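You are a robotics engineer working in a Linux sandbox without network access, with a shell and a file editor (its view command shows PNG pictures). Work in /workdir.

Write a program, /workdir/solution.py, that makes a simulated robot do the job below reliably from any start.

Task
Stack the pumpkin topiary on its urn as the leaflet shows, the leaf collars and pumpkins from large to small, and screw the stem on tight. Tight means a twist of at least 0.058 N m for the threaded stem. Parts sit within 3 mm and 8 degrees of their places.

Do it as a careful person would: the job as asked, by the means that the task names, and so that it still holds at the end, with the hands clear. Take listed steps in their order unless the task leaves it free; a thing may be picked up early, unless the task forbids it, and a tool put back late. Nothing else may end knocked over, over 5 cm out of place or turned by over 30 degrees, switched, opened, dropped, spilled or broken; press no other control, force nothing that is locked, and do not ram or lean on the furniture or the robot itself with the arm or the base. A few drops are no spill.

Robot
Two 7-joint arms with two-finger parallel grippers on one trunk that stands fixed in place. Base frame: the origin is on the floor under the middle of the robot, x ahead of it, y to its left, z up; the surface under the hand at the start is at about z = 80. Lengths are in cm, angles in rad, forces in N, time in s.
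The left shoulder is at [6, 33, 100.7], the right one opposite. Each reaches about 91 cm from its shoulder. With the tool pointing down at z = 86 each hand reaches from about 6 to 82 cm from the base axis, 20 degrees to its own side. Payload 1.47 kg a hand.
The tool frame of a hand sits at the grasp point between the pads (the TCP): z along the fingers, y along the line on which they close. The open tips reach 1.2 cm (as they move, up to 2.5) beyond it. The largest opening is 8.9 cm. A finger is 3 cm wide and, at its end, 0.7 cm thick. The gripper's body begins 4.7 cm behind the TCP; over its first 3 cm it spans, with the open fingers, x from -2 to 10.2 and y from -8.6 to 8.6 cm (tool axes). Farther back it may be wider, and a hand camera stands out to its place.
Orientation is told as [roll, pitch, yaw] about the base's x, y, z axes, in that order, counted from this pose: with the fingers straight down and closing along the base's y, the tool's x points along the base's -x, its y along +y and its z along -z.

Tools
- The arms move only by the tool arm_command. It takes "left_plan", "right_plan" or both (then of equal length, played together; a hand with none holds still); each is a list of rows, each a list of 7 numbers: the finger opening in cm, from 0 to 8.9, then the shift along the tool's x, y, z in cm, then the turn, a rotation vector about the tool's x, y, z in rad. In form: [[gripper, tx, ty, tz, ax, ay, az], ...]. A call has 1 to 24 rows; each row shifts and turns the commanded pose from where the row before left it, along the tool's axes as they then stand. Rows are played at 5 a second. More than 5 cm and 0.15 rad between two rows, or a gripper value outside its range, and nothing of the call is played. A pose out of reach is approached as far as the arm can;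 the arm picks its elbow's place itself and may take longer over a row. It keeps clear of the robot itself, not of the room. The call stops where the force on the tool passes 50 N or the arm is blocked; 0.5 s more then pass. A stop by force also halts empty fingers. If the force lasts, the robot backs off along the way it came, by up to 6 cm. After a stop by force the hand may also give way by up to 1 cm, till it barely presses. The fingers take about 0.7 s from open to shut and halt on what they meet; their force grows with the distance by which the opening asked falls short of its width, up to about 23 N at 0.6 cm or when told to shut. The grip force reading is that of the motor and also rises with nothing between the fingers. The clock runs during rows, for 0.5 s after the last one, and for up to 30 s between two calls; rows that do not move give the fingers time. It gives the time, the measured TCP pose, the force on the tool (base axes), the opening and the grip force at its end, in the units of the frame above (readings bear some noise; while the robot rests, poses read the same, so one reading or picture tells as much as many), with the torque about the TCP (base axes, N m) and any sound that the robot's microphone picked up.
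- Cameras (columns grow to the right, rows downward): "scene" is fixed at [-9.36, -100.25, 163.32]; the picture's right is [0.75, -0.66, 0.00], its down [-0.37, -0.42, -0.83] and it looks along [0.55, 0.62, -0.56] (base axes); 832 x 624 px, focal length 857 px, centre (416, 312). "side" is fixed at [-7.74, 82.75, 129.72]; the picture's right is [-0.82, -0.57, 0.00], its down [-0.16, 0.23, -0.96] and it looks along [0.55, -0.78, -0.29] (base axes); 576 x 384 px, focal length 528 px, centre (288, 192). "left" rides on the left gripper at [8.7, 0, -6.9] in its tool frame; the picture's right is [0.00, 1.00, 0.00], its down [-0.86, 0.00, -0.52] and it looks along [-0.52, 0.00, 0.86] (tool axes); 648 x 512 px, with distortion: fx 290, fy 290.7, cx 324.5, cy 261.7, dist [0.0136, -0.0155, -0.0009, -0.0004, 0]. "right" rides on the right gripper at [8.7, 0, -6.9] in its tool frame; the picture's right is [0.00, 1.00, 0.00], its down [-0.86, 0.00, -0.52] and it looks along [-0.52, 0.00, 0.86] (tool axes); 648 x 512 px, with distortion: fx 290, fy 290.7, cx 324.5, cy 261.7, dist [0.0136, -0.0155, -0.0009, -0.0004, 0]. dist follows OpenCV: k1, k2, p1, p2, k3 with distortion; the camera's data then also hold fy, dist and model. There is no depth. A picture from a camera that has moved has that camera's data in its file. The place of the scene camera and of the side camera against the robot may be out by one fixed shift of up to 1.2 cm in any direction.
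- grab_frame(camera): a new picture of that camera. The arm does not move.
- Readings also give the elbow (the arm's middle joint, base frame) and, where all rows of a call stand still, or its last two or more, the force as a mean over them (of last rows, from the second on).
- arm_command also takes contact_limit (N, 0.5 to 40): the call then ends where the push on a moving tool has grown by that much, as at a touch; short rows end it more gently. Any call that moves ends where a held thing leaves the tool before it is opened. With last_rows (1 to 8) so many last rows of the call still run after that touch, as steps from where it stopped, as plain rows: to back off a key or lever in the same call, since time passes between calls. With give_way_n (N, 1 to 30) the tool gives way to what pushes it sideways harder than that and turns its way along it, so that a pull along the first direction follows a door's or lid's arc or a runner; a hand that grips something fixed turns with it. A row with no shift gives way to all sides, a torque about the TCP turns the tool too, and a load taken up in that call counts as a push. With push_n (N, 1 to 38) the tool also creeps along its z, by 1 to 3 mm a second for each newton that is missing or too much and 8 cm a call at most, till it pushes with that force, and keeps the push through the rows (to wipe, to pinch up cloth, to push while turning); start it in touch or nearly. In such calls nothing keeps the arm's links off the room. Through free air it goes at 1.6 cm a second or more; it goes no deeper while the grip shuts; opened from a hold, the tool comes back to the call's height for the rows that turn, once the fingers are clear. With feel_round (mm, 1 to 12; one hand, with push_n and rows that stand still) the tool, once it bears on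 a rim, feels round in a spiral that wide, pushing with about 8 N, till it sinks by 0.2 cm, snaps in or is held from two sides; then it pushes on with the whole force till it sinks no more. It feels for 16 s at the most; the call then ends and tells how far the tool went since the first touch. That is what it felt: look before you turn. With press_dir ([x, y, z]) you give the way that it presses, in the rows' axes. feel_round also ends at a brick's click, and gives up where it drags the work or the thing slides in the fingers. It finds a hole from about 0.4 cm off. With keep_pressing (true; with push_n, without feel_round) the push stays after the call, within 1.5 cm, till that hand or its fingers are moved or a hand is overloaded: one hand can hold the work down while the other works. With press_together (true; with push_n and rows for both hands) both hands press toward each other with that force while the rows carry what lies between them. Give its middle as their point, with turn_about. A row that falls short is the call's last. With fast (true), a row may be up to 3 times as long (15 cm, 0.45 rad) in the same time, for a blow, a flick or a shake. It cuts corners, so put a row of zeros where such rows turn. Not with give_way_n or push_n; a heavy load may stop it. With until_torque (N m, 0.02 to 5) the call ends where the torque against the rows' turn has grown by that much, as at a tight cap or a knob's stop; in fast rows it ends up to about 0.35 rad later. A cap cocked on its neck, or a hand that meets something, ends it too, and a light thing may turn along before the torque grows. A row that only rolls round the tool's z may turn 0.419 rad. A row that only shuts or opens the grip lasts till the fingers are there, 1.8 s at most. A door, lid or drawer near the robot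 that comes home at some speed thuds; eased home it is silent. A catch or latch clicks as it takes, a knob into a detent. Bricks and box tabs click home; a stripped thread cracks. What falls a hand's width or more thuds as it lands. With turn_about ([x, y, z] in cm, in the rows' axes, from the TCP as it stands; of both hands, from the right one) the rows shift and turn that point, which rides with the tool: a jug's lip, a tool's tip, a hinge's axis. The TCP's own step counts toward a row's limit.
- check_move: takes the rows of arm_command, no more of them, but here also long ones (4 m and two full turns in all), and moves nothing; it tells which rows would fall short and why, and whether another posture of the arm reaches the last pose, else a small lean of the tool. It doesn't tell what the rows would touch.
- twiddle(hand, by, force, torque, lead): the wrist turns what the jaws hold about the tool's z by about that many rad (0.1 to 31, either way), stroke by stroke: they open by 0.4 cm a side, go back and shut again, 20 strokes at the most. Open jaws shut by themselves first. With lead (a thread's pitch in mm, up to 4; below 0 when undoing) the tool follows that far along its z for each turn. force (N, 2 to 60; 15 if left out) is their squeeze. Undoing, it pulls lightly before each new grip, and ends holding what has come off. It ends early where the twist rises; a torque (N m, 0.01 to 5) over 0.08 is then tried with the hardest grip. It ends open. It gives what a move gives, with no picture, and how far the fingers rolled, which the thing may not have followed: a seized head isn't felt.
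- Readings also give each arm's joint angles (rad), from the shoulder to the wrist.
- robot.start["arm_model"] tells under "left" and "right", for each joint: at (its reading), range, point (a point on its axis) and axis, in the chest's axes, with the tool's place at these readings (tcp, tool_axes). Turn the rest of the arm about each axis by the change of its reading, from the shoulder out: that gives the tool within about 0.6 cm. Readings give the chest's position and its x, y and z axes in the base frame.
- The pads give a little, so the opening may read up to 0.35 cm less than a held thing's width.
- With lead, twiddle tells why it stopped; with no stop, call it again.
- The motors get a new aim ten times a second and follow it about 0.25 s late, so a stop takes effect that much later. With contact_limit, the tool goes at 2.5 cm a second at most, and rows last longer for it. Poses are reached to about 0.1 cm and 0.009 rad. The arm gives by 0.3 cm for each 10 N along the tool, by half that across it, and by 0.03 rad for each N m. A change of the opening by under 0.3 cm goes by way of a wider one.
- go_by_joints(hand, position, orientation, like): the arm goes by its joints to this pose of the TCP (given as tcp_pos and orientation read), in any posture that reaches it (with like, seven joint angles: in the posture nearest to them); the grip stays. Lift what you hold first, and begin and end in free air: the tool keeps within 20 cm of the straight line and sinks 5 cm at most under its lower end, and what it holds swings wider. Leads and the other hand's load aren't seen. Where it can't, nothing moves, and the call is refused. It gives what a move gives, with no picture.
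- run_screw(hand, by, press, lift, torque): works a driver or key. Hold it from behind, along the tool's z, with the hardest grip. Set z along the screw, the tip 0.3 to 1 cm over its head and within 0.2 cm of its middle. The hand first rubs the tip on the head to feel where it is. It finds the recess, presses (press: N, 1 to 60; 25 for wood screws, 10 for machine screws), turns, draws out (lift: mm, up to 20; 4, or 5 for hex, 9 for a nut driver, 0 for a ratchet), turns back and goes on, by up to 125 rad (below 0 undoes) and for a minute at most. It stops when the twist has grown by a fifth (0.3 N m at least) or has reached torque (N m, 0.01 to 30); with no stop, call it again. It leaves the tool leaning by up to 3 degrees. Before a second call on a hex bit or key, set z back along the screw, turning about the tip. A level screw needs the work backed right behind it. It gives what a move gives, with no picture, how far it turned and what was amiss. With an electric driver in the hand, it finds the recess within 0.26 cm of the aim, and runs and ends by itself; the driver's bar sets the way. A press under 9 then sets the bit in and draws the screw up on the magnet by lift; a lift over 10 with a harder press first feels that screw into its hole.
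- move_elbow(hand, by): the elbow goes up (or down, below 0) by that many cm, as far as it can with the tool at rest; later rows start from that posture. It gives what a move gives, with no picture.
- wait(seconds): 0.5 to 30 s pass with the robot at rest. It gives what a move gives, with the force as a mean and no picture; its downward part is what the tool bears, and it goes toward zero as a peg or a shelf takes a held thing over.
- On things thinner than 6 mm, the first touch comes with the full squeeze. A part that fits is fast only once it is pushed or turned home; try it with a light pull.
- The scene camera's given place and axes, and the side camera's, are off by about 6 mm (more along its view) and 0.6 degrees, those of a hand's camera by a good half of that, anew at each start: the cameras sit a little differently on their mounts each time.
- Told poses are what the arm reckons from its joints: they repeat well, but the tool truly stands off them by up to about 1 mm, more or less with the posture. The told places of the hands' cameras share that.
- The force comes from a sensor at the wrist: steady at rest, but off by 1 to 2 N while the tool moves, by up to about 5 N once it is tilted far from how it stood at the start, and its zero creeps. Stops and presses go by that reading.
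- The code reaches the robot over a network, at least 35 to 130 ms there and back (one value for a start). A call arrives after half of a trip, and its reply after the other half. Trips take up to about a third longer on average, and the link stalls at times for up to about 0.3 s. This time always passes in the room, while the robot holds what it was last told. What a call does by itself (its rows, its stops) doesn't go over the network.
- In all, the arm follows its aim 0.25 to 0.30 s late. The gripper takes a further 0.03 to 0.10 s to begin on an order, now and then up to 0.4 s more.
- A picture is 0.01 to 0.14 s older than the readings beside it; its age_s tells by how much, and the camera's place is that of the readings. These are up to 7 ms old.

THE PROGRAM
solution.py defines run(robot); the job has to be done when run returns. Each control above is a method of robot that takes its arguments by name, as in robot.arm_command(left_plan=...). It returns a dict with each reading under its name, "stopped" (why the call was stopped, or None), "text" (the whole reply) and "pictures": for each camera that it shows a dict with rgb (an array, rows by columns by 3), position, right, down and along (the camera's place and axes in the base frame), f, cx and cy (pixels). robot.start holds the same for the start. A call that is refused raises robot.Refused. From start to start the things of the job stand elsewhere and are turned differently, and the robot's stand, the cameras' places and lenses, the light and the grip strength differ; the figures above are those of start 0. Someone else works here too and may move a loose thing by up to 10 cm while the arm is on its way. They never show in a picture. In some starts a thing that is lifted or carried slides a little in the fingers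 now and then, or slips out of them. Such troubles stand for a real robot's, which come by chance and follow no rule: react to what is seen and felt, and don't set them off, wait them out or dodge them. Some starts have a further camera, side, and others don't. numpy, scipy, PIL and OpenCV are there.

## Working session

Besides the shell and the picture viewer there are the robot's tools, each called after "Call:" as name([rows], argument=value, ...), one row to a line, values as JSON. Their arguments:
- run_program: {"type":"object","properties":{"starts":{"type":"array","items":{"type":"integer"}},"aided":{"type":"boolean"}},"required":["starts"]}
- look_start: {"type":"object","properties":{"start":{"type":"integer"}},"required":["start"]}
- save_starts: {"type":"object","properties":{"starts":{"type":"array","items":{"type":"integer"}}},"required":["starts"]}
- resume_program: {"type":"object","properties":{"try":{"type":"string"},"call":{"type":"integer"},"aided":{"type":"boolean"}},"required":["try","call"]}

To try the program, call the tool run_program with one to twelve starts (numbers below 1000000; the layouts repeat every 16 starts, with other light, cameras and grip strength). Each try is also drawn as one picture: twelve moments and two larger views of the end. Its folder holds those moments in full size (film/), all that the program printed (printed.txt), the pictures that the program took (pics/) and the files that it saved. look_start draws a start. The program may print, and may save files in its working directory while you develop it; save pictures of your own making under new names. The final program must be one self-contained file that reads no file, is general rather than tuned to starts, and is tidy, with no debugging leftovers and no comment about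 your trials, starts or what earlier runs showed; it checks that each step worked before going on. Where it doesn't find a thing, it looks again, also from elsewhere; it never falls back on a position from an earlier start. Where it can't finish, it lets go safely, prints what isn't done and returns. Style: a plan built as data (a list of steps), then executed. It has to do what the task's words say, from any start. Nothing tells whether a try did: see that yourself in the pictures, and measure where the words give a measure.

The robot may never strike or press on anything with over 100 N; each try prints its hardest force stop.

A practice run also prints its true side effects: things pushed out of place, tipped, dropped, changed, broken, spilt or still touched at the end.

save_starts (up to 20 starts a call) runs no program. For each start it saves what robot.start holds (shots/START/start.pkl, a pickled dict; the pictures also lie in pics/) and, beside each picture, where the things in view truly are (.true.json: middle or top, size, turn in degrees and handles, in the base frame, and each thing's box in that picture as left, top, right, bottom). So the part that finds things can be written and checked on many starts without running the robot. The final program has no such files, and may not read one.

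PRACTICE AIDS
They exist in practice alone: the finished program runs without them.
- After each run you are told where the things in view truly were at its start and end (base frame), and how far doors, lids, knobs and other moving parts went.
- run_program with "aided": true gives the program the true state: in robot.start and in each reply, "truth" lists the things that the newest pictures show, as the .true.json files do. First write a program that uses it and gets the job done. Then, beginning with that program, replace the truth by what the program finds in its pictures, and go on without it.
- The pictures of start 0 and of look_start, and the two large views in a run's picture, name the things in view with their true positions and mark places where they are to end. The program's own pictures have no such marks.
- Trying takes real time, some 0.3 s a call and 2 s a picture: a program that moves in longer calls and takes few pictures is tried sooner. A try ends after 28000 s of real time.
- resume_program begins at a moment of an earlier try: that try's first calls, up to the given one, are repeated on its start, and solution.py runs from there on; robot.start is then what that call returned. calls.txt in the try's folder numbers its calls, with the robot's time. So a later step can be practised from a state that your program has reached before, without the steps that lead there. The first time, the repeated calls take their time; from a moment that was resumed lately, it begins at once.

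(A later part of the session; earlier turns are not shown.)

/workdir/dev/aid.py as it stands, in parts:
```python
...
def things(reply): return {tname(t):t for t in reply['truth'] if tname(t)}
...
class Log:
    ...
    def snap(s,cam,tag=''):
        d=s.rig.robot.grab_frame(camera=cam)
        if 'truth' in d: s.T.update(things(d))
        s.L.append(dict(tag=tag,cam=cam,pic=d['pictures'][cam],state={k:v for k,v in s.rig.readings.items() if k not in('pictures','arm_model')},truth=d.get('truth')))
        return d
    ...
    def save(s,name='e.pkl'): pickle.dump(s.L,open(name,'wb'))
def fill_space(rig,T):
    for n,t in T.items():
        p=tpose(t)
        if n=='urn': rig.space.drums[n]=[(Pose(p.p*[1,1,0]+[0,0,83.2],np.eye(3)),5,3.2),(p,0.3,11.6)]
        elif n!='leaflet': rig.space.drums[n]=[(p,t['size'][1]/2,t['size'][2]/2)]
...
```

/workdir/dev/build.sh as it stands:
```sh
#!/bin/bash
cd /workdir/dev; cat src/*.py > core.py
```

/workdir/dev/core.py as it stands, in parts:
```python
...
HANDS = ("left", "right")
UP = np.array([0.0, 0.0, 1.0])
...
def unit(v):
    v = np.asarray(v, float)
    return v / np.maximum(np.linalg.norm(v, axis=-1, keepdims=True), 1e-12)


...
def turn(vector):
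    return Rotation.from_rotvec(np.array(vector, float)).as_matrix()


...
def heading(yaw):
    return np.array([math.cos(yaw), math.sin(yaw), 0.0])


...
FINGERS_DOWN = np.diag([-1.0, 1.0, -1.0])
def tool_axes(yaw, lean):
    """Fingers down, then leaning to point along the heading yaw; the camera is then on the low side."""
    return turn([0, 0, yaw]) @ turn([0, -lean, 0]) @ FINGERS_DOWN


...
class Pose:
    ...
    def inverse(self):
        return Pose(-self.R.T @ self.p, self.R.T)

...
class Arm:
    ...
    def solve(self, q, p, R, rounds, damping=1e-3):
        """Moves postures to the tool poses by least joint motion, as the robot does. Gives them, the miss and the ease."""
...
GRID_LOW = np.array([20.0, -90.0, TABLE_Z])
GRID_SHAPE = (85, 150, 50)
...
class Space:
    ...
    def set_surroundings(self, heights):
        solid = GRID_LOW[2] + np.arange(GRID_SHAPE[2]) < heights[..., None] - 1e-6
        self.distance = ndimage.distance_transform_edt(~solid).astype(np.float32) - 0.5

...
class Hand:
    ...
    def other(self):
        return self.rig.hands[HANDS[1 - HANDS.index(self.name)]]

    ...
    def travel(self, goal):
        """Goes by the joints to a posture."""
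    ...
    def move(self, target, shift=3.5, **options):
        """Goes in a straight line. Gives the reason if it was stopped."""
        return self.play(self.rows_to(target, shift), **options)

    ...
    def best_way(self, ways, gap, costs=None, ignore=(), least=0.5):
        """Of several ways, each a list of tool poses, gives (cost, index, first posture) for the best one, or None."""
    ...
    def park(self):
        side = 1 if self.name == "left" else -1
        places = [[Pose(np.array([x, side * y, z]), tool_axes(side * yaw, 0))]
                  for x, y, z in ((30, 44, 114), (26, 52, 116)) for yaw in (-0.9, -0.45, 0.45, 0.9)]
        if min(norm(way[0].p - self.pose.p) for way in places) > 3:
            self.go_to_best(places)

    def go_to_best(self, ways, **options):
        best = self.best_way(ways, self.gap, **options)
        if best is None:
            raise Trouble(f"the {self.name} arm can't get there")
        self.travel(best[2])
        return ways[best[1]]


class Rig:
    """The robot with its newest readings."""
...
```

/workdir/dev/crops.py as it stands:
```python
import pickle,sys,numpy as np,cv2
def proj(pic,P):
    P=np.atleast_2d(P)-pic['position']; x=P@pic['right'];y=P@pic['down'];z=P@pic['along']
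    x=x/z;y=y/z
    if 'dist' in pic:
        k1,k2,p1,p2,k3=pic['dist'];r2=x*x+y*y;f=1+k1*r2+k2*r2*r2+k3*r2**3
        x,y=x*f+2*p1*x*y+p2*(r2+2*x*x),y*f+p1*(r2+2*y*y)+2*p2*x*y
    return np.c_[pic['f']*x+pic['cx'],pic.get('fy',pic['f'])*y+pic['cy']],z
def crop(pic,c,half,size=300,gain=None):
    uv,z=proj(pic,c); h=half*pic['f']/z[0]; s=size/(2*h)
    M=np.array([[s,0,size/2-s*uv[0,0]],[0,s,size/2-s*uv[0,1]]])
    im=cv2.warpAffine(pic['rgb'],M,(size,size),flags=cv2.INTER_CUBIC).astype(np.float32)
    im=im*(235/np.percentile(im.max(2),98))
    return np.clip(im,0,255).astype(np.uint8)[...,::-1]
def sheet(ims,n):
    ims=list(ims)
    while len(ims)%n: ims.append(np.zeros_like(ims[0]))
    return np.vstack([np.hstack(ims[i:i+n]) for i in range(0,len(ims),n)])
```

```bash
cd /workdir; sed -i 's/stopped in row \([0-9]*\)[^|]*| .*/STOP r\1/' runs/005_start1/printed.txt; grep -v "TRUE urn \[51.[34], -15.2, 91.5\] yaw -156.0 tilt 0" runs/005_start1/printed.txt | head -90 | cut -c1-190 | sed 's/ M \[[^]]*\]//; s/| None | \[\]//'; grep -n -E "twiddle" runs/005_start1/calls.txt; tail -12 runs/005_start1/calls.txt
```

```text
down t 11.1 p [ 57.2  -50.47  84.08] F [-0.6  0.   1. ] gap 4.75 gf 0.5 | STOP r1
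grip cL t 12.3 p [ 57.21 -50.43  84.13] F [-0.3  0.1  2.2] gap 2.55 gf 27.9 
   TRUE cL [56.9, -51.2, 88.3] yaw 33.0 tilt 1
  expect [ 56.88 -51.18  88.65]
   TRUE cL [51.6, -15.2, 103.9] yaw 79.0 tilt 0
over t 18.9 p [ 51.27 -14.57 106.28] F [-0.1  0.  -1.1] gap 2.55 gf 28.1 
in t 20.3 p [ 51.23 -14.58 106.15] F [-0.4 -0.4 -1.2] gap 2.55 gf 28.1 | STOP r4
   TRUE cL [51.5, -15.2, 103.7] yaw 79.0 tilt 0
feel t 31.0 p [ 51.09 -14.62 101.61] F [ 0.2  0.2 -0.9] gap 2.55 gf 28.1 | None | ['the right tool went since the first touch: [-0.15, -0.03, -4.57]']
   TRUE cL [51.4, -15.3, 99.2] yaw 79.0 tilt 0
slide t 33.2 p [ 51.09 -14.62  97.57] F [-0.3 -0.2 -0.5] gap 2.55 gf 28.1 
slide t 35.5 p [ 51.09 -14.65  93.57] F [ 0.2  0.1 -1. ] gap 2.55 gf 28.0 
slide t 37.7 p [ 51.11 -14.55  89.6 ] F [-0.6  0.2 -0.7] gap 2.55 gf 27.1 
seat t 39.0 p [ 51.13 -14.58  89.21] F [ 0.2 -0.1 -0.8] gap 2.55 gf 28.0 | STOP r4
   TRUE cL [51.4, -15.2, 86.8] yaw 79.0 tilt 0
open t 40.3 p [ 51.13 -14.59  89.22] F [ 0.4 -0.4 -0.3] gap 4.29 gf 0.0 
   TRUE cL [51.4, -15.2, 86.8] yaw 80.0 tilt 0
down t 46.3 p [61.9  10.96 84.03] F [-0.4 -0.1 -0.7] gap 7.88 gf 0.1 
grip pL t 48.0 p [61.9  10.98 84.05] F [-0.4 -0.1 -0.7] gap 5.81 gf 27.6 
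   TRUE pL [62.4, 10.8, 90.0] yaw -72.0 tilt 0
  expect [62.33 10.78 90.05]
   TRUE pL [51.4, -15.0, 105.7] yaw -95.0 tilt 1
over t 53.6 p [ 51.13 -14.63 106.67] F [ 0.   0.1 -1.3] gap 5.81 gf 27.4 
in t 55.4 p [ 51.12 -14.68 105.98] F [-0.5 -0.9 -0.8] gap 5.81 gf 27.9 | STOP r6
   TRUE pL [51.4, -15.1, 105.0] yaw -95.0 tilt 1
feel t 65.1 p [ 51.06 -14.77 101.4 ] F [ 0.  -0.2 -1.3] gap 5.81 gf 27.3 | None | ['the right tool went since the first touch: [-0.03, -0.11, -4.62]']
   TRUE pL [51.4, -15.1, 100.4] yaw -95.0 tilt 1
slide t 67.4 p [ 51.08 -14.78  97.43] F [-0.2 -0.2 -1.4] gap 5.81 gf 27.7 
slide t 69.6 p [ 51.08 -14.79  93.4 ] F [-0.1  0.1 -1.4] gap 5.81 gf 27.2 
slide t 71.2 p [ 51.02 -14.78  91.01] F [-0.2 -0.2 -1.2] gap 5.81 gf 27.9 
seat t 72.5 p [ 51.06 -14.75  90.73] F [-0.8 -0.3 -0.5] gap 5.81 gf 27.2 | STOP r3
   TRUE pL [51.4, -15.1, 89.8] yaw -95.0 tilt 1
open t 74.3 p [ 51.06 -14.75  90.73] F [-0.1 -0.2 -0.9] gap 7.39 gf 0.0 
   TRUE pL [51.3, -15.2, 89.8] yaw -95.0 tilt 0
down t 84.7 p [ 64.31 -29.43  84.03] F [-0.2  0.9  3.9] gap 4.8 gf 0.1 | STOP r1
grip cM t 86.1 p [ 64.33 -29.48  84.1 ] F [-0.5  1.8  6.2] gap 2.6 gf 26.7 
   TRUE cM [63.9, -30.2, 88.2] yaw -133.0 tilt 1
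  expect [ 63.88 -30.17  88.56]
   TRUE cM [51.3, -15.2, 104.1] yaw -122.0 tilt 1
over t 91.7 p [ 51.38 -14.47 106.47] F [-0.3 -0.3 -0.5] gap 2.6 gf 27.1 
in t 94.1 p [ 51.4  -14.47 104.82] F [ 0.1 -0.1 -0.4] gap 2.6 gf 27.2 
   TRUE cM [51.3, -15.2, 102.4] yaw -122.0 tilt 1
slide t 96.4 p [ 51.41 -14.52 100.75] F [ 0.5  0.1 -0.7] gap 2.6 gf 27.3 
slide t 98.6 p [ 51.39 -14.46  96.84] F [ 0.4 -0.2 -0.5] gap 2.6 gf 26.7 
seat t 100.7 p [ 51.39 -14.47  95.22] F [ 0.6 -0.1  0. ] gap 2.6 gf 27.3 | STOP r7
   TRUE cM [51.3, -15.2, 92.8] yaw -122.0 tilt 0
open t 101.8 p [ 51.39 -14.47  95.21] F [ 0.1  0.2 -0.4] gap 4.25 gf 0.1 
   TRUE cM [51.3, -15.2, 92.8] yaw -122.0 tilt 0
down t 107.6 p [64.17  0.19 83.66] F [ 0.4  0.1 -0.4] gap 6.95 gf 0.1 
grip pM t 109.3 p [64.19  0.21 83.69] F [ 0.2  0.1 -0.2] gap 4.93 gf 28.0 
   TRUE pM [64.5, -0.3, 89.9] yaw 71.0 tilt 1
  expect [64.44 -0.28 89.78]
   TRUE pM [51.7, -15.3, 105.5] yaw 25.0 tilt 0
over t 115.5 p [ 51.81 -14.76 106.37] F [ 0.2 -0.3 -0.9] gap 4.93 gf 27.7 
in t 117.2 p [ 51.82 -14.75 105.86] F [ 0.2  0.  -0.1] gap 4.93 gf 27.4 | STOP r5
   TRUE pM [51.7, -15.3, 105.0] yaw 25.0 tilt 0
feel t 130.7 p [ 51.52 -14.71 101.03] F [-0.2  0.1 -0.7] gap 4.93 gf 27.7 | None | ['the right tool went since the first touch: [-0.29, 0.04, -4.85]']
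   TRUE pM [51.4, -15.2, 100.1] yaw 24.0 tilt 0
slide t 133.0 p [ 51.45 -14.76  97.02] F [ 0.  -0.1 -0.5] gap 4.93 gf 27.9 
seat t 134.6 p [ 51.51 -14.72  96.39] F [ 0.  -0.3 -0.2] gap 4.93 gf 27.6 | STOP r5
   TRUE pM [51.4, -15.3, 95.5] yaw 24.0 tilt 0
open t 135.7 p [ 51.51 -14.72  96.38] F [-0.1 -0.2 -0.4] gap 6.49 gf 0.1 
   TRUE pM [51.4, -15.3, 95.5] yaw 25.0 tilt 0
down t 145.0 p [ 51.29 -39.12  83.85] F [ 0.1 -0.2  0.7] gap 4.75 gf 0.2 | STOP r1
grip cS t 146.4 p [ 51.27 -39.1   84.05] F [0.4 0.8 4.1] gap 2.55 gf 27.7 
   TRUE cS [50.5, -39.5, 88.2] yaw 107.0 tilt 0
  expect [ 50.52 -39.46  88.43]
   TRUE cS [51.4, -15.0, 104.0] yaw 164.0 tilt 0
over t 153.5 p [ 51.53 -14.2  106.33] F [ 0.2  0.3 -0.4] gap 2.55 gf 26.9 
in t 155.0 p [ 51.47 -14.26 106.01] F [ 0.5 -0.7 -0.1] gap 2.55 gf 27.6 | STOP r4
   TRUE cS [51.4, -15.1, 103.7] yaw 164.0 tilt 0
feel t 165.3 p [ 51.41 -14.37 101.34] F [ 0.1  0.1 -0.6] gap 2.55 gf 27.5 | None | ['the right tool went since the first touch: [-0.04, -0.13, -4.69]']
   TRUE cS [51.3, -15.2, 99.0] yaw 164.0 tilt 0
seat t 167.2 p [ 51.41 -14.37 100.51] F [ 0.3  0.3 -0.1] gap 2.55 gf 27.1 | STOP r6
   TRUE cS [51.3, -15.2, 98.2] yaw 164.0 tilt 0
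open t 168.2 p [ 51.41 -14.37 100.51] F [ 0.   0.2 -0.6] gap 4.29 gf 0.1 
   TRUE cS [51.3, -15.2, 98.2] yaw 164.0 tilt 0
down t 182.7 p [75.59  9.24 82.74] F [ 0.1  1.2 -0.3] gap 6.07 gf 0.0 
grip pS t 184.4 p [75.64  9.23 82.83] F [0.2 1.  2.1] gap 4.07 gf 27.5 
   TRUE pS [76.3, 9.2, 88.4] yaw -102.0 tilt 1
  expect [76.24  9.23 88.48]
   TRUE pS [51.5, -15.2, 105.0] yaw -113.0 tilt 0
over t 190.0 p [ 50.88 -15.   106.22] F [-0.4  0.6 -0.7] gap 4.07 gf 27.7 
in t 192.3 p [ 50.75 -14.97 104.79] F [-0.4  0.7 -0.7] gap 4.07 gf 28.2 
   TRUE pS [51.4, -15.2, 103.5] yaw -113.0 tilt 0
slide t 194.0 p [ 50.76 -15.   102.03] F [-0.2  0.7 -0.8] gap 4.07 gf 28.0 
seat t 195.5 p [ 50.74 -15.01 101.78] F [-0.2  0.7 -0.1] gap 4.07 gf 27.6 | STOP r3
   TRUE pS [51.4, -15.2, 100.6] yaw -113.0 tilt 0
open t 196.8 p [ 50.74 -15.02 101.78] F [-0.3  0.7 -0.5] gap 5.63 gf 0.1 
   TRUE pS [51.4, -15.2, 100.6] yaw -113.0 tilt 0
161:161 253.1 s twiddle
163:163 279.6 s twiddle
165:165 307.2 s twiddle
155 216.1 s arm_command
156 216.2 s grab_frame
157 233.4 s arm_command
158 233.5 s grab_frame
159 234.7 s arm_command
160 234.7 s grab_frame
161 253.1 s twiddle
162 253.2 s grab_frame
163 279.6 s twiddle
164 279.7 s grab_frame
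165 307.2 s twiddle
166 307.2 s grab_frame
```

```bash
cd /workdir
cat > solution.py <<'E'
import sys,os,time; sys.path.insert(0,'/workdir/dev')
from aid import *
def run(robot):
    print(robot.start.keys())
    def tw(**k):
        r=robot.twiddle(hand='right',lead=1.0,**k)
        print(k,r['time'],r['right_tcp_pos'],r['right_wrist_torque'],r['stopped'],[l for l in r['text'].split('\n') if not l.startswith(('left','right_','time','chest'))],[x for x in r if not x.startswith(('left','right_','time','chest'))])
        T=things(robot.grab_frame(camera='scene'))
        for n in ('stem','pS','cS','urn'): print('    ',n,T[n]['centre'],T[n]['yaw'],T[n]['tilt'],end='')
        print()
    tw(by=25,force=15,torque=0.07)
    tw(by=2,force=15,torque=0.07)
    tw(by=2,force=15,torque=0.09)
    tw(by=2,force=15,torque=0.12)
    tw(by=2,force=15,torque=0.2)
    tw(by=2,force=15,torque=0.4)
E
```

```text
(no output)
```

Call:
resume_program(try="runs/005_start1", call=165, aided=true)

```text
start 1: the program ran to its end; ended at 435 s after 12 calls; force stops 0; side effects: none; picture: runs/006_start1/film.png
truly, at the start (base frame, cm): topiary urn middle [51.3, -15.2, 91.5], turned -156.0 degrees; leaf collar middle [56.9, -51.1, 81.7], turned 33.0 degrees; large topiary pumpkin middle [62.3, 10.8, 83.1], turned -72.0 degrees; leaf collar middle [64.0, -30.1, 81.7], turned -133.0 degrees; middle-sized topiary pumpkin middle [64.5, -0.2, 82.8], turned 70.0 degrees; leaf collar middle [50.6, -39.4, 81.7], turned 104.0 degrees; small topiary pumpkin middle [76.3, 9.2, 81.6], turned -101.0 degrees; threaded stem middle [54.2, -30.9, 82.6], turned 44.0 degrees; mini pumpkin middle [56.7, 28.0, 83.6], turned 118.0 degrees; topiary pumpkin board middle [61.1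, 4.7, 80.4], turned -84.0 degrees; mini pumpkin middle [63.0, 29.5, 83.6], turned -5.0 degrees; wooden crate middle [60.0, 36.0, 85.5], turned 0.0 degrees; tall foam gourd middle [62.0, 36.7, 87.5], turned -76.0 degrees
truly, at the end (base frame, cm): topiary urn middle [51.3, -14.8, 91.5], turned -175.0 degrees; leaf collar middle [51.4, -14.8, 86.8], turned 61.0 degrees; large topiary pumpkin middle [51.3, -14.7, 89.8], turned -114.0 degrees; leaf collar middle [51.3, -14.7, 92.8], turned -141.0 degrees; middle-sized topiary pumpkin middle [51.4, -14.8, 95.5], turned 4.0 degrees; leaf collar middle [51.3, -14.8, 98.2], turned 143.0 degrees; small topiary pumpkin middle [51.3, -14.8, 100.6], turned -134.0 degrees; threaded stem middle [51.3, -14.8, 103.9], turned 21.0 degrees; topiary pumpkin board middle [61.1, 4.7, 80.4], turned -84.0 degrees; topiary collar board middle [61.7, -41.0, 80.4], turned -94.0 degrees; middle bench drawer middle [45.7, -19.0, 66.9], slid to 0.0 (shut 0.0, open 36.0); topiary leaflet middle [88.6, -17.7, 93.3], turned -91.0 degrees; tall foam gourd middle [62.0, 36.7, 87.5], turned -76.0 degrees; wooden crate middle [60.0, 36.0, 85.5], turned 0.0 degrees; mini pumpkin middle [56.7, 28.0, 83.6], turned 118.0 degrees
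truly, parts that move: middle bench drawer slides from 0 (shut) to 360 (open) mm: 0 at the start, 0 to 0 on the way, 0 at the end; lantern door turns from 0 (shut) to 120 (open) degrees: 0 at the start, 0 to 0 on the way, 0 at the end
8.518', 'strokes: 9', 'stopped: the twist at the wrist rose to the torque asked for'] ['stopped', 'text', 'fingers rolled', 'strokes', 'truth', 'pictures']
     stem [51.4, -15.2, 103.9] 63.0 0     pS [51.4, -15.2, 100.6] -112.0 0     cS [51.3, -15.2, 98.2] 164.0 0     urn [51.4, -15.2, 91.5] -156.0 0
{'by': 2, 'force': 15, 'torque': 0.07} 392.6 [51.39, -15.23, 105.7] [-0.06, -0.01, -0.01] the twist at the wrist rose to the torque asked for ['fingers rolled: 0.017', 'strokes: 2', 'stopped: the twist at the wrist rose to the torque asked for'] ['stopped', 'text', 'fingers rolled', 'strokes', 'truth', 'pictures']
     stem [51.4, -15.2, 103.9] 61.0 0     pS [51.4, -15.2, 100.6] -112.0 0     cS [51.3, -15.2, 98.2] 164.0 0     urn [51.4, -15.2, 91.5] -156.0 0
{'by': 2, 'force': 15, 'torque': 0.09} 403.8 [51.39, -15.24, 105.71] [-0.08, 0.0, -0.01] the twist at the wrist rose to the torque asked for ['fingers rolled: 0.017', 'strokes: 2', 'stopped: the twist at the wrist rose to the torque asked for'] ['stopped', 'text', 'fingers rolled', 'strokes', 'truth', 'pictures']
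     stem [51.4, -15.2, 103.9] 59.0 0     pS [51.4, -15.2, 100.6] -113.0 0     cS [51.3, -15.2, 98.2] 164.0 0     urn [51.4, -15.2, 91.5] -156.0 0
{'by': 2, 'force': 15, 'torque': 0.12} 414.8 [51.39, -15.25, 105.71] [-0.1, 0.02, -0.01] the twist at the wrist rose to the torque asked for ['fingers rolled: 0.017', 'strokes: 2', 'stopped: the twist at the wrist rose to the torque asked for'] ['stopped', 'text', 'fingers rolled', 'strokes', 'truth', 'pictures']
     stem [51.4, -15.2, 103.9] 55.0 0     pS [51.4, -15.2, 100.6] -113.0 0     cS [51.3, -15.2, 98.2] 164.0 0     urn [51.4, -15.2, 91.5] -156.0 0
{'by': 2, 'force': 15, 'torque': 0.2} 425.9 [51.41, -15.24, 105.72] [-0.01, 0.02, 0.0] the twist at the wrist rose to the torque asked for ['fingers rolled: 0.017', 'strokes: 2', 'stopped: the twist at the wrist rose to the torque asked for'] ['stopped', 'text', 'fingers rolled', 'strokes', 'truth', 'pictures']
     stem [51.4, -15.2, 103.9] 43.0 0     pS [51.4, -15.2, 100.6] -113.0 0     cS [51.3, -15.2, 98.2] 164.0 0     urn [51.4, -15.2, 91.5] -156.0 0
{'by': 2, 'force': 15, 'torque': 0.4} 435.3 [51.33, -15.28, 105.72] [-0.05, -0.01, 0.0] None ['fingers rolled: 2.007', 'strokes: 2'] ['stopped', 'text', 'fingers rolled', 'strokes', 'truth', 'pictures']
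     stem [51.3, -14.8, 103.9] 21.0 0     pS [51.3, -14.8, 100.6] -134.0 0     cS [51.3, -14.8, 98.2] 143.0 0     urn [51.3, -14.8, 91.5] -175.0 0
```

```bash
cd /workdir
python3 -c "
import sys; sys.path.insert(0,'dev')
from crops import *
from core import *
np.set_printoptions(precision=3,suppress=True,linewidth=200)
L=[e for e in pickle.load(open('runs/003_start3/e2.pkl','rb')) if e['cam']=='right' and e['tag']!='fingers']
o=[]
for e in L:
    pc=e['pic'];st=e['state'];R=Rotation.from_euler('xyz',st['right_orientation']).as_matrix()@FINGERS_DOWN
    o.append(np.r_[R.T@(pc['position']-st['right_tcp_pos']),R.T@pc['along'],R.T@pc['right'],pc['age_s']])
o=np.array(o);print(o.mean(0),o.std(0))
m=np.mean([e['pic']['rgb'].astype(np.float32) for e in L],0)
im=(255*np.clip(m/140,0,1)**0.7).astype(np.uint8)[300:,:,::-1]
im=cv2.resize(im,None,fx=3,fy=3,interpolation=cv2.INTER_CUBIC)
for x in range(0,648,20):
    cv2.putText(im,str(x),(x*3-10,12),0,0.4,(0,255,255))
    for y in range(300,512,20):
        cv2.circle(im,(x*3+1,(y-300)*3+1),1,(0,255,0),-1)
        if x==320: cv2.putText(im,str(y),(x*3+5,(y-300)*3+5),0,0.4,(0,255,255))
cv2.imwrite('dev/v.jpg',im,[1,92])
"
```

```text
[ 8.662 -0.006 -6.898 -0.517  0.001  0.856 -0.     1.    -0.001  0.034] [0.027 0.035 0.019 0.001 0.001 0.    0.001 0.    0.001 0.011]
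```

View /workdir/dev/v.jpg

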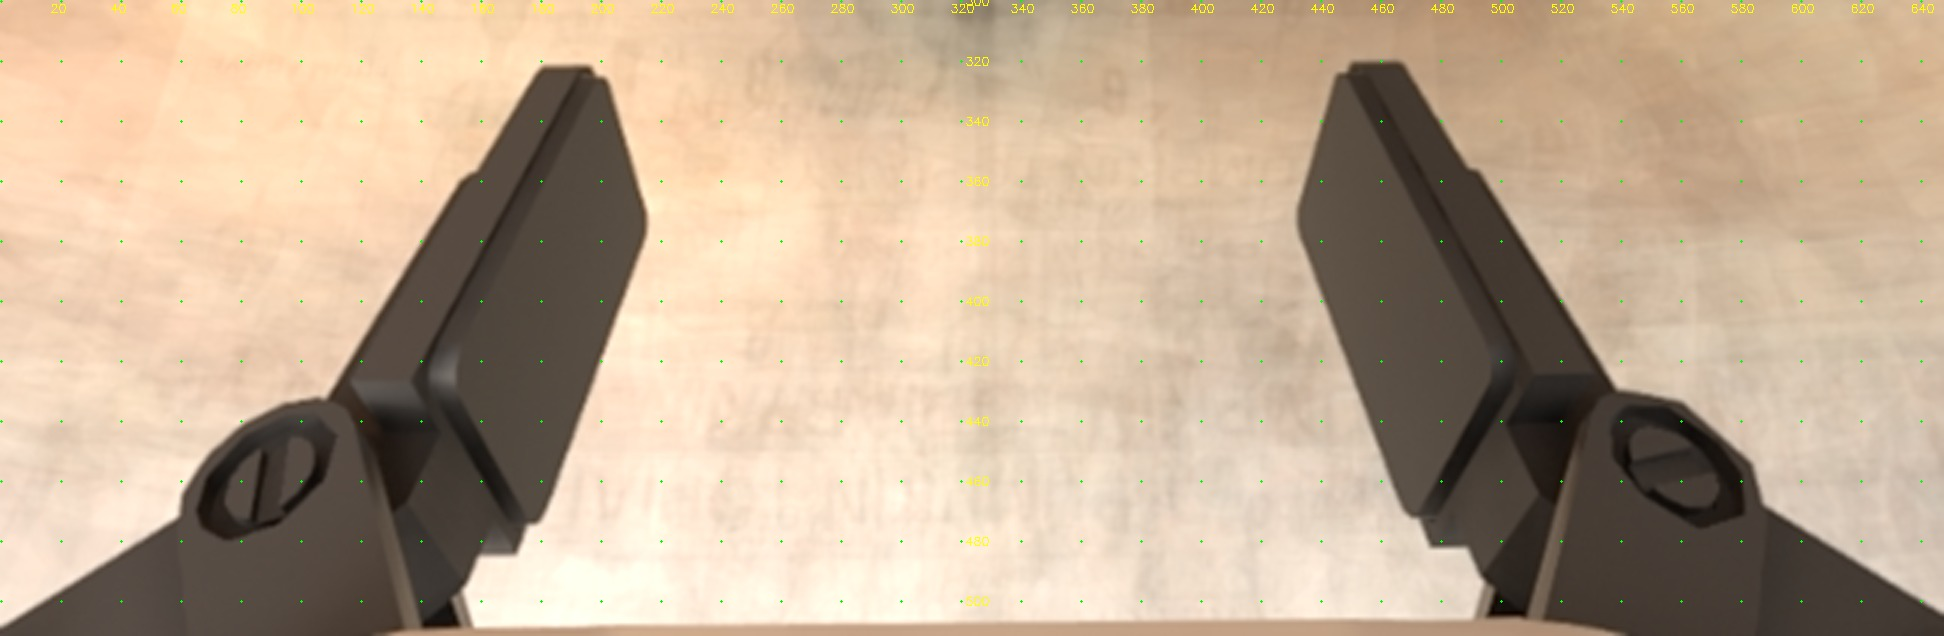

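```bash
cd /workdir
cat > dev/src/35_view.py <<'E'
# ---------------------------------------------------------------- cameras

MOUNT = Pose(np.array([8.66, 0.0, -6.9]), np.array([[0, 1, 0], [-0.856, 0, -0.517], [-0.517, 0, 0.856]]).T)
MOUNT.R = Rotation.from_matrix(MOUNT.R).as_matrix()


class View:
    """A picture with the pose of its camera (x right, y down, z along)."""

    def __init__(self, picture, mount=None):
        axes = np.array([picture["right"], picture["down"], picture["along"]], float).T
        self.camera = Pose(np.array(picture["position"], float), Rotation.from_matrix(axes).as_matrix())
        self.tool = None
        if mount is not None:
            self.tool = self.camera @ MOUNT.inverse()
            self.camera = self.tool @ mount
        self.focal = np.array([picture["f"], picture.get("fy", picture["f"])])
        self.middle = np.array([picture["cx"], picture["cy"]]) - 0.5
        self.lens = np.array(picture.get("dist", np.zeros(5)), float)
        self.rgb = np.asarray(picture["rgb"], np.float32)

    def project(self, points, camera=None):
        camera = camera or self.camera
        local = (np.asarray(points, float) - camera.p) @ camera.R
        ahead = np.maximum(local[..., 2], 0.3)
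        x, y = np.clip(local[..., 0] / ahead, -1.3, 1.3), np.clip(local[..., 1] / ahead, -1.3, 1.3)
        k1, k2, p1, p2, k3 = self.lens
        r2 = x * x + y * y
        bulge = 1 + r2 * (k1 + r2 * (k2 + r2 * k3))
        bent = np.stack([x * bulge + 2 * p1 * x * y + p2 * (r2 + 2 * x * x),
                         y * bulge + p1 * (r2 + 2 * y * y) + 2 * p2 * x * y], -1)
        return np.where(local[..., 2:] > 0.3, bent * self.focal + self.middle, -1e3)

    def rays(self, pixels):
        bent = (np.asarray(pixels, float) - self.middle) / self.focal
        flat = cv2.undistortPoints(bent.reshape(-1, 1, 2), np.eye(3), self.lens).reshape(bent.shape)
        return unit(np.concatenate([flat, np.ones(flat.shape[:-1] + (1,))], -1)) @ self.camera.R.T

    def inside(self, pixels, margin=1):
        size = np.array(self.rgb.shape[1::-1])
        return ((pixels >= margin) & (pixels <= size - 1 - margin)).all(-1)


def sample(image, pixels):
    """The image's values at pixels of any array shape, by linear interpolation."""
    flat = np.asarray(pixels, np.float32).reshape(-1, 2)
    padded = np.concatenate([flat, np.zeros((-len(flat) % 512, 2), np.float32)]).reshape(-1, 512, 2)
    values = cv2.remap(image, padded, None, cv2.INTER_LINEAR, borderMode=cv2.BORDER_REPLICATE)
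    return values.reshape(-1, *image.shape[2:])[:len(flat)].reshape(np.shape(pixels)[:-1] + image.shape[2:])


def tool_for_camera(position, axes):
    return Pose(position - axes @ MOUNT.p, axes)


E
dev/build.sh
cat > solution.py <<'E'
import sys,os,time; sys.path.insert(0,'/workdir/dev')
from aid import *
def close_ways(c,dist=15.5,spread=5.0):
    ways=[];costs=[]
    for lean in (-0.2,0.1,0.4):
        for yaw in np.arange(-3.0,3.1,0.4):
            R=tool_axes(yaw,lean); off=max(0,lean+0.15)
            mid=c+dist*(UP*np.cos(off)-heading(yaw)*np.sin(off))
            ways.append([tool_for_camera(mid+spread*heading(yaw+a),R) for a in (np.pi,1.05,-1.05)]); costs.append(1.2*(lean+0.2))
    return ways,costs
def run(robot):
    rig=Rig(robot); lg=Log(rig); L,R=rig.hands['left'],rig.hands['right']
    for c,p in robot.start['pictures'].items(): lg.L.append(dict(tag='start',cam=c,pic=p,state={k:v for k,v in robot.start.items() if k not in('pictures',)},truth=robot.start['truth']))
    fill_space(rig,lg.T)
    H=np.full(GRID_SHAPE[:2],0.); H[:,:]=0
    rig.space.distance[:]=50
    try:
        L.park()
        for h,pts in ((R,[(50,-48),(62,-40),(50,-28),(62,-18),(50,-8)]),(L,[(50,22),(62,10),(50,2)])):
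            h.other.park()
            for x,y in pts:
                ways=[[Pose(np.array([x,y,112.]),tool_axes(yaw,0))] for yaw in (-0.6,-0.3,0,0.3,0.6)]
                h.go_to_best(ways,costs=[0.6,0.3,0,0.3,0.6]); lg.snap(h.name,'survey')
        lf=lg.T['leaflet']['centre']; X,Y=np.meshgrid(np.arange(GRID_SHAPE[0])+GRID_LOW[0],np.arange(GRID_SHAPE[1])+GRID_LOW[1],indexing='ij')
        H=np.where(abs(Y-lf[1])<21,np.clip(93.3+(X-lf[0])*2.2,0,108),0)
        cr=[t for e in lg.L for t in e['truth'] if t['name']=='wooden crate']
        if cr: H=np.where(Y>cr[0]['centre'][1]-14,np.maximum(H,92*(X>cr[0]['centre'][0]-9)),H)
        rig.space.set_surroundings(H); fill_space(rig,lg.T)
        todo=sorted([n for n in lg.T if n!='leaflet'],key=lambda n:-lg.T[n]['centre'][1])
        for n in todo:
            c=np.array(lg.T[n]['centre'],float)
            if n=='urn': c[2]=86; ways,costs=close_ways(c,32,7)
            else: ways,costs=close_ways(c)
            for h in ((L,R) if c[1]>-3 else (R,L)):
                h.other.park()
                b=h.best_way(ways,8.9,costs,least=1.0)
                if b: break
            else: print('no view',n); continue
            try:
                h.travel(b[2])
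                for k,p in enumerate(ways[b[1]]):
                    if k: h.move(p)
                    lg.snap(h.name,'close '+n)
            except Trouble as e: print(n,e)
        if os.getcwd().split('start')[-1] in ('16','17','18'):
            rng=np.random.default_rng(1)
            for h in (R,L):
                h.other.park(); n=0
                for k in range(100):
                    tgt=np.array(lf)+[-3,rng.uniform(-8,8),rng.uniform(-6,2)]
                    Rr=tool_axes(rng.uniform(-1,1),rng.uniform(-0.1,0.7))@turn([0,0,rng.uniform(-1.3,1.3)])
                    p=tool_for_camera(tgt-Rr@MOUNT.R[:,2]*rng.uniform(20,30),Rr)
                    b=h.best_way([[p]],8.9,least=3)
                    if not b: continue
                    try: h.travel(b[2])
                    except Trouble as e: print(e); continue
                    lg.snap(h.name,'calib'); n+=1
                    if n==16: break
    finally: lg.save()
E
```

```text
(no output)
```

Call:
run_program(starts=[16,17,18], aided=true)

```text
start 16: the program ran to its end; ended at 296 s after 216 calls; force stops 0; side effects: none; picture: runs/007_start16/film.png
truly, at the start (base frame, cm): topiary urn middle [65.2, -15.4, 91.5], turned -13.0 degrees; leaf collar middle [73.6, -47.1, 81.5], turned -179.0 degrees; large topiary pumpkin middle [49.2, -12.4, 82.2], turned -58.0 degrees; leaf collar middle [46.5, -28.4, 81.0], turned -119.0 degrees; middle-sized topiary pumpkin middle [65.9, 1.8, 82.8], turned 168.0 degrees; leaf collar middle [54.0, -47.7, 81.7], turned 73.0 degrees; small topiary pumpkin middle [50.2, 13.9, 82.5], turned 78.0 degrees; threaded stem middle [46.2, -4.4, 81.7], turned 113.0 degrees; topiary pumpkin board middle [58.4, 10.9, 80.4], turned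 -88.0 degrees; mini pumpkin middle [51.7, 33.0, 83.6], turned 118.0 degrees; mini pumpkin middle [58.0, 34.5, 83.6], turned -5.0 degrees; wooden crate middle [55.0, 41.0, 85.5], turned 0.0 degrees; tall foam gourd middle [57.0, 41.7, 87.5], turned -76.0 degrees
truly, at the end (base frame, cm): topiary urn middle [65.2, -15.4, 91.5], turned -13.0 degrees; leaf collar middle [73.6, -47.1, 81.5], turned -179.0 degrees; large topiary pumpkin middle [49.2, -12.4, 82.2], turned -58.0 degrees; leaf collar middle [46.5, -28.4, 81.0], turned -119.0 degrees; middle-sized topiary pumpkin middle [65.9, 1.8, 82.8], turned 168.0 degrees; leaf collar middle [54.0, -47.7, 81.7], turned 73.0 degrees; small topiary pumpkin middle [50.2, 13.9, 82.5], turned 78.0 degrees; threaded stem middle [46.2, -4.4, 81.7], turned 113.0 degrees; topiary leaflet middle [84.1, -8.1, 93.3], turned -90.0 degrees; lantern door middle [96.1, 1.8, 92.6], turned to 0.0 degrees (shut 0.0, open 120.0); topiary pumpkin board middle [58.4, 10.9, 80.4], turned -88.0 degrees; lantern middle [103.6, 2.3, 97.8], turned 0.0 degrees; tall battery candle middle [105.0, -17.0, 87.4], turned 0.0 degrees; topiary collar board middle [61.0, -35.9, 80.4], turned -90.0 degrees; short battery candle middle [91.0, 28.0, 84.9], turned 0.0 degrees; fabric maple leaf middle [51.5, -56.3, 80.0], its own corners [[55.6, -54.9, 80.0], [47.8, -53.9, 80.0], [46.9, -58.3, 80.0], [55.4, -59.4, 80.0]], 100% lying open
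truly, parts that move: lantern door turns from 0 (shut) to 120 (open) degrees: 0 at the start, 0 to 0 on the way, 0 at the end; middle bench drawer slides from 0 (shut) to 360 (open) mm: 0 at the start, 0 to 0 on the way, 0 at the end; left bench drawer slides from 0 (shut) to 360 (open) mm: 0 at the start, 0 to 0 on the way, 0 at the end; right bench drawer slides from 0 (shut) to 360 (open) mm: 0 at the start, 0 to 0 on the way, 0 at the end

start 17: the program ran to its end; ended at 219 s after 170 calls; force stops 0; side effects: none; picture: runs/007_start17/film.png
truly, at the start (base frame, cm): topiary urn middle [51.3, -15.2, 91.5], turned -156.0 degrees; leaf collar middle [56.9, -51.1, 81.7], turned 33.0 degrees; large topiary pumpkin middle [62.3, 10.8, 83.1], turned -72.0 degrees; leaf collar middle [64.0, -30.1, 81.7], turned -133.0 degrees; middle-sized topiary pumpkin middle [64.5, -0.2, 82.8], turned 70.0 degrees; leaf collar middle [50.6, -39.4, 81.7], turned 104.0 degrees; small topiary pumpkin middle [76.3, 9.2, 81.6], turned -101.0 degrees; threaded stem middle [54.2, -30.9, 82.6], turned 44.0 degrees; mini pumpkin middle [56.7, 28.0, 83.6], turned 118.0 degrees; topiary pumpkin board middle [61.1, 4.7, 80.4], turned -84.0 degrees; mini pumpkin middle [63.0, 29.5, 83.6], turned -5.0 degrees; wooden crate middle [60.0, 36.0, 85.5], turned 0.0 degrees; tall foam gourd middle [62.0, 36.7, 87.5], turned -76.0 degrees
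truly, at the end (base frame, cm): topiary urn middle [51.3, -15.2, 91.5], turned -156.0 degrees; leaf collar middle [56.9, -51.1, 81.7], turned 33.0 degrees; large topiary pumpkin middle [62.3, 10.8, 83.1], turned -72.0 degrees; leaf collar middle [64.0, -30.1, 81.7], turned -133.0 degrees; middle-sized topiary pumpkin middle [64.5, -0.2, 82.8], turned 70.0 degrees; leaf collar middle [50.6, -39.4, 81.7], turned 104.0 degrees; small topiary pumpkin middle [76.3, 9.2, 81.6], turned -101.0 degrees; threaded stem middle [54.2, -30.9, 82.6], turned 44.0 degrees; topiary leaflet middle [88.6, -17.7, 93.3], turned -91.0 degrees; topiary pumpkin board middle [61.1, 4.7, 80.4], turned -84.0 degrees; lantern door middle [101.1, -3.2, 92.6], turned to 0.0 degrees (shut 0.0, open 120.0); lantern middle [108.6, -2.7, 97.8], turned 0.0 degrees; short battery candle middle [96.0, 23.0, 84.9], turned 0.0 degrees; mini pumpkin middle [63.0, 29.5, 83.6], turned -5.0 degrees; topiary collar board middle [61.7, -41.0, 80.4], turned -94.0 degrees
truly, parts that move: middle bench drawer slides from 0 (shut) to 360 (open) mm: 0 at the start, 0 to 0 on the way, 0 at the end; lantern door turns from 0 (shut) to 120 (open) degrees: 0 at the start, 0 to 0 on the way, 0 at the end; right bench drawer slides from 0 (shut) to 360 (open) mm: 0 at the start, 0 to 0 on the way, 0 at the end

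start 18: the program ran to its end; ended at 253 s after 178 calls; force stops 0; side effects: none; picture: runs/007_start18/film.png
truly, at the start (base frame, cm): topiary urn middle [54.9, -14.8, 91.5], turned -149.0 degrees; leaf collar middle [65.8, -53.2, 81.5], turned 140.0 degrees; large topiary pumpkin middle [69.5, -4.2, 82.7], turned -4.0 degrees; leaf collar middle [55.6, -32.1, 81.7], turned 12.0 degrees; middle-sized topiary pumpkin middle [81.8, 15.2, 81.9], turned 176.0 degrees; leaf collar middle [52.8, -54.3, 81.5], turned 76.0 degrees; small topiary pumpkin middle [62.5, 13.4, 82.5], turned 97.0 degrees; threaded stem middle [52.8, -0.8, 80.9], turned -90.0 degrees; mini pumpkin middle [56.7, 28.0, 83.6], turned 118.0 degrees; mini pumpkin middle [63.0, 29.5, 83.6], turned -5.0 degrees; wooden crate middle [60.0, 36.0, 85.5], turned 0.0 degrees; tall foam gourd middle [62.0, 36.7, 87.5], turned -76.0 degrees; topiary pumpkin board middle [64.7, 6.3, 80.4], turned -88.0 degrees
truly, at the end (base frame, cm): topiary urn middle [54.9, -14.8, 91.5], turned -149.0 degrees; leaf collar middle [65.8, -53.2, 81.5], turned 140.0 degrees; large topiary pumpkin middle [69.5, -4.2, 82.7], turned -4.0 degrees; leaf collar middle [55.6, -32.1, 81.7], turned 12.0 degrees; middle-sized topiary pumpkin middle [81.8, 15.2, 81.9], turned 176.0 degrees; leaf collar middle [52.8, -54.3, 81.5], turned 76.0 degrees; small topiary pumpkin middle [62.5, 13.4, 82.5], turned 97.0 degrees; threaded stem middle [52.8, -0.8, 80.9], turned -90.0 degrees; topiary leaflet middle [87.7, -19.8, 93.3], turned -90.0 degrees; topiary pumpkin board middle [64.7, 6.3, 80.4], turned -88.0 degrees; lantern door middle [101.1, -3.2, 92.6], turned to 0.0 degrees (shut 0.0, open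 120.0); lantern middle [108.6, -2.7, 97.8], turned 0.0 degrees; topiary collar board middle [61.1, -40.7, 80.4], turned -86.0 degrees; mini pumpkin middle [63.0, 29.5, 83.6], turned -5.0 degrees; short battery candle middle [96.0, 23.0, 84.9], turned 0.0 degrees
truly, parts that move: middle bench drawer slides from 0 (shut) to 360 (open) mm: 0 at the start, 0 to 0 on the way, 0 at the end; left bench drawer slides from 0 (shut) to 360 (open) mm: 0 at the start, 0 to 0 on the way, 0 at the end; lantern door turns from 0 (shut) to 120 (open) degrees: 0 at the start, 0 to 0 on the way, 0 at the end
no view pM
```

```bash
cd /workdir
cp solution.py dev/collect.py
cat > dev/ba.py <<'E'
import sys; sys.path.insert(0,'/workdir/dev')
from aid import *
from scipy.sparse import lil_matrix
def ba(run,hand,intr=False):
    L=[e for e in pickle.load(open(run+'/e.pkl','rb')) if e['cam']==hand and e['tag']=='calib']
    V=[View(e['pic']) for e in L]; n=len(V)
    lf=[t for e in L for t in e['truth'] if t['name']=='topiary leaflet'][0]
    # rectify on approximate leaflet plane, track corners by LK
    mean=np.mean([v.rgb.mean(2) for v in V],0); mx=np.max([v.rgb.mean(2) for v in V],0)
    fing=cv2.dilate((mx<75).astype(np.uint8),np.ones((15,15))); fing[495:]=1
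    c=np.array(lf['centre'],float); yaw=np.radians(lf['yaw']+90); s=14
    def rect(v,cam,c,ex,ey):
        a,b=np.meshgrid(np.arange(-19*s,19*s)/s,np.arange(-15*s,15*s)/s); P=c+a[...,None]*ex+b[...,None]*ey
        uv=v.project(P,cam); g=sample(np.log(v.rgb.mean(2)+8),uv); ok=v.inside(uv,4)&(sample(fing.astype(np.float32),uv)<0.01)
        g=g-cv2.GaussianBlur(g,(0,0),10); return np.clip(128+g*110,0,255).astype(np.uint8),ok,P
    best=None
    for tl in np.arange(0.2,0.7,0.05):
        ex=heading(yaw+np.pi/2); ey=UP*np.cos(tl)+heading(yaw)*np.sin(tl)
        for d in (-1,-.5,0,.5,1):
            r=[rect(v,None,c+[d,0,0],ex,ey) for v in V[:5]]; W=sum(o[1]*1. for o in r); sc=np.sum((sum((cv2.GaussianBlur(o[0],(0,0),3)-128.)*o[1] for o in r))**2/np.maximum(W,1))
            if best is None or sc>best[0]: best=(sc,c+[d,0,0],ex,ey,tl)
    _,c,ex,ey,tl=best
    cams=[v.camera for v in V]; x0=None
    for rnd in range(2):
        r=[rect(v,cam,c,ex,ey) for v,cam in zip(V,cams)]
        W=sum(o[1]*1. for o in r)
        ref=r[int(np.argmax([o[1].sum() for o in r]))][0] if rnd==0 else (sum(o[0]*1.*o[1] for o in r)/np.maximum(W,1)).astype(np.uint8)
        pts=cv2.goodFeaturesToTrack(ref,250,0.05,9,mask=(W>3).astype(np.uint8))
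        obs=[]
        for i,(g,ok,P) in enumerate(r):
            q,stt,er=cv2.calcOpticalFlowPyrLK(ref,g,pts,None,winSize=(17,17),maxLevel=2 if rnd==0 else 1)
            ok=cv2.erode(ok.astype(np.uint8),np.ones((21,21)))
            for j,(p,k) in enumerate(zip(q[:,0],stt[:,0])):
                if k and 12<p[0]<g.shape[1]-12 and 12<p[1]<g.shape[0]-12 and ok[int(p[1]),int(p[0])]:
                    a=cv2.getRectSubPix(ref,(17,17),tuple(map(float,pts[j,0])));b=cv2.getRectSubPix(g,(17,17),tuple(map(float,p)))
                    if np.corrcoef(a.ravel(),b.ravel())[0,1]>0.85: obs.append((i,j,*V[i].project(c+(p[0]/s-19)*ex+(p[1]/s-15)*ey,cams[i])))
        obs=np.array(obs); I=obs[:,0].astype(int);J=obs[:,1].astype(int); m=len(pts)
        X0=c+(pts[:,0,:1]/s-19)*ex+(pts[:,0,1:]/s-15)*ey
        told=[v.camera for v in V]; f0=V[0].focal.copy(); m0=V[0].middle.copy()
        def cam_of(x,i):
            d=x[10+6*i:16+6*i]; return told[i]@Pose(x[:3],turn(x[3:6]))@Pose(d[:3],turn(d[3:]))
        def res(x):
            X=x[10+6*n:].reshape(-1,3); out=np.zeros((len(obs),2))
            for i in range(n):
                V[i].focal=f0+x[6:8]; V[i].middle=m0+x[8:10]
                k=I==i; out[k]=V[i].project(X[J[k]],cam_of(x,i))-obs[k,2:]
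            return np.r_[out.ravel()/0.25,(x[10:10+6*n].reshape(-1,6)/([0.04]*3+[0.001]*3)).ravel(),x[6:10]/(3 if intr else 1e-3),(X-X0).ravel()/3]
        S=lil_matrix((2*len(obs)+6*n+4+3*m,10+6*n+3*m),dtype=int); S[:2*len(obs),:10]=1
        for k in range(len(obs)): S[2*k:2*k+2,10+6*I[k]:16+6*I[k]]=1; S[2*k:2*k+2,10+6*n+3*J[k]:13+6*n+3*J[k]]=1
        o=2*len(obs)
        for k in range(6*n): S[o+k,10+k]=1
        for k in range(4): S[o+6*n+k,6+k]=1
        for k in range(3*m): S[o+6*n+4+k,10+6*n+k]=1
        from scipy.optimize._numdiff import approx_derivative,group_columns
        from scipy.sparse.linalg import spsolve
        import scipy.sparse as sp
        x=np.r_[np.zeros(10+6*n),X0.ravel()]; S=S.tocsr(); grp=group_columns(S)
        for it in range(10):
            e=res(x); Jm=approx_derivative(res,x,method='2-point',abs_step=1e-5,sparsity=(S,grp)); w=np.ones(len(e)); w[:o]=1/(1+(e[:o]/(20 if it<3 else 2))**2)
            A=(Jm.T@sp.diags(w)@Jm).toarray(); x=x-np.linalg.solve(A,Jm.T@(w*e))
        e=res(x); cams=[cam_of(x,i) for i in range(n)]; X=x[10+6*n:].reshape(-1,3); ok=np.bincount(J,minlength=m)>4
        cc=X[ok].mean(0); nn=np.linalg.svd(X[ok]-cc)[2][2]; c=c-nn*((c-cc)@nn); ex=unit(ex-nn*(ex@nn)); ey=unit(ey-nn*(ey@nn))
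        if rnd==0:
            for v in V: v.focal=f0; v.middle=m0
    sd=np.sqrt(np.diag(np.linalg.inv(A)))[:10]
    mount=MOUNT@Pose(x[:3],turn(x[3:6]))
    print(run,hand,n,len(obs),'med px %.2f'%(np.median(np.abs(e[:o]))*.25),'dp',(mount.p-MOUNT.p).round(3),'dr deg',np.degrees(x[3:6]).round(2),'intr',x[6:10],'sd',sd[:3].round(3),np.degrees(sd[3:6]),'pose rms',x[10:10+6*n].reshape(-1,6).std(0)*[10,10,10,57,57,57],'tilt %.3f'%np.arcsin(np.hypot(*ey[:2])))
    return mount
if __name__=='__main__':
    np.set_printoptions(precision=3)
    out={}
    for s in (16,17,18):
        for h in HANDS:
            if s==16: ba(f'runs/007_start{s}',h,True)
            m=ba(f'runs/007_start{s}',h); out[s,h]=(m.p,m.R)
    pickle.dump(out,open('dev/ba_mounts.pkl','wb'))
E
time python3 dev/ba.py
```

```text
runs/007_start16 left 13 2058 med px 0.04 dp [-0.516  0.262  0.305] dr deg [-0.12 -0.45  0.55] intr [0.095 0.114 0.054 0.056] sd [0.03  0.049 0.076] [0.043 0.06  0.088] pose rms [0.219 0.304 0.173 0.03  0.024 0.058] tilt 0.523
runs/007_start16 left 13 2101 med px 0.04 dp [-0.516  0.26   0.309] dr deg [-0.11 -0.46  0.55] intr [-0.  0.  0.  0.] sd [0.029 0.047 0.072] [0.033 0.06  0.087] pose rms [0.219 0.306 0.174 0.029 0.024 0.058] tilt 0.523
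runs/007_start16 right 16 2861 med px 0.03 dp [-0.488  0.36   0.69 ] dr deg [ 0.01  0.17 -0.06] intr [ 0.001 -0.017  0.085  0.092] sd [0.022 0.027 0.053] [0.027 0.035 0.043] pose rms [0.149 0.234 0.234 0.018 0.026 0.031] tilt 0.524
runs/007_start16 right 16 2832 med px 0.04 dp [-0.485  0.354  0.692] dr deg [ 0.01  0.17 -0.07] intr [-0.  0.  0.  0.] sd [0.02  0.027 0.05 ] [0.024 0.034 0.043] pose rms [0.152 0.225 0.234 0.019 0.028 0.031] tilt 0.524Traceback (most recent call last):
  File "/workdir/dev/ba.py", line 75, in <module>
    m=ba(f'runs/007_start{s}',h); out[s,h]=(m.p,m.R)
  File "/workdir/dev/ba.py", line 31, in ba
    q,stt,er=cv2.calcOpticalFlowPyrLK(ref,g,pts,None,winSize=(17,17),maxLevel=2 if rnd==0 else 1)
             ~~~~~~~~~~~~~~~~~~~~~~~~^^^^^^^^^^^^^^^^^^^^^^^^^^^^^^^^^^^^^^^^^^^^^^^^^^^^^^^^^^^^
cv2.error: OpenCV(4.12.0) /io/opencv/modules/video/src/lkpyramid.cpp:1281: error: (-215:Assertion failed) (npoints = prevPtsMat.checkVector(2, CV_32F, true)) >= 0 in function 'calc'


real	0m39.318s
user	0m41.097s
sys	0m1.237s
```

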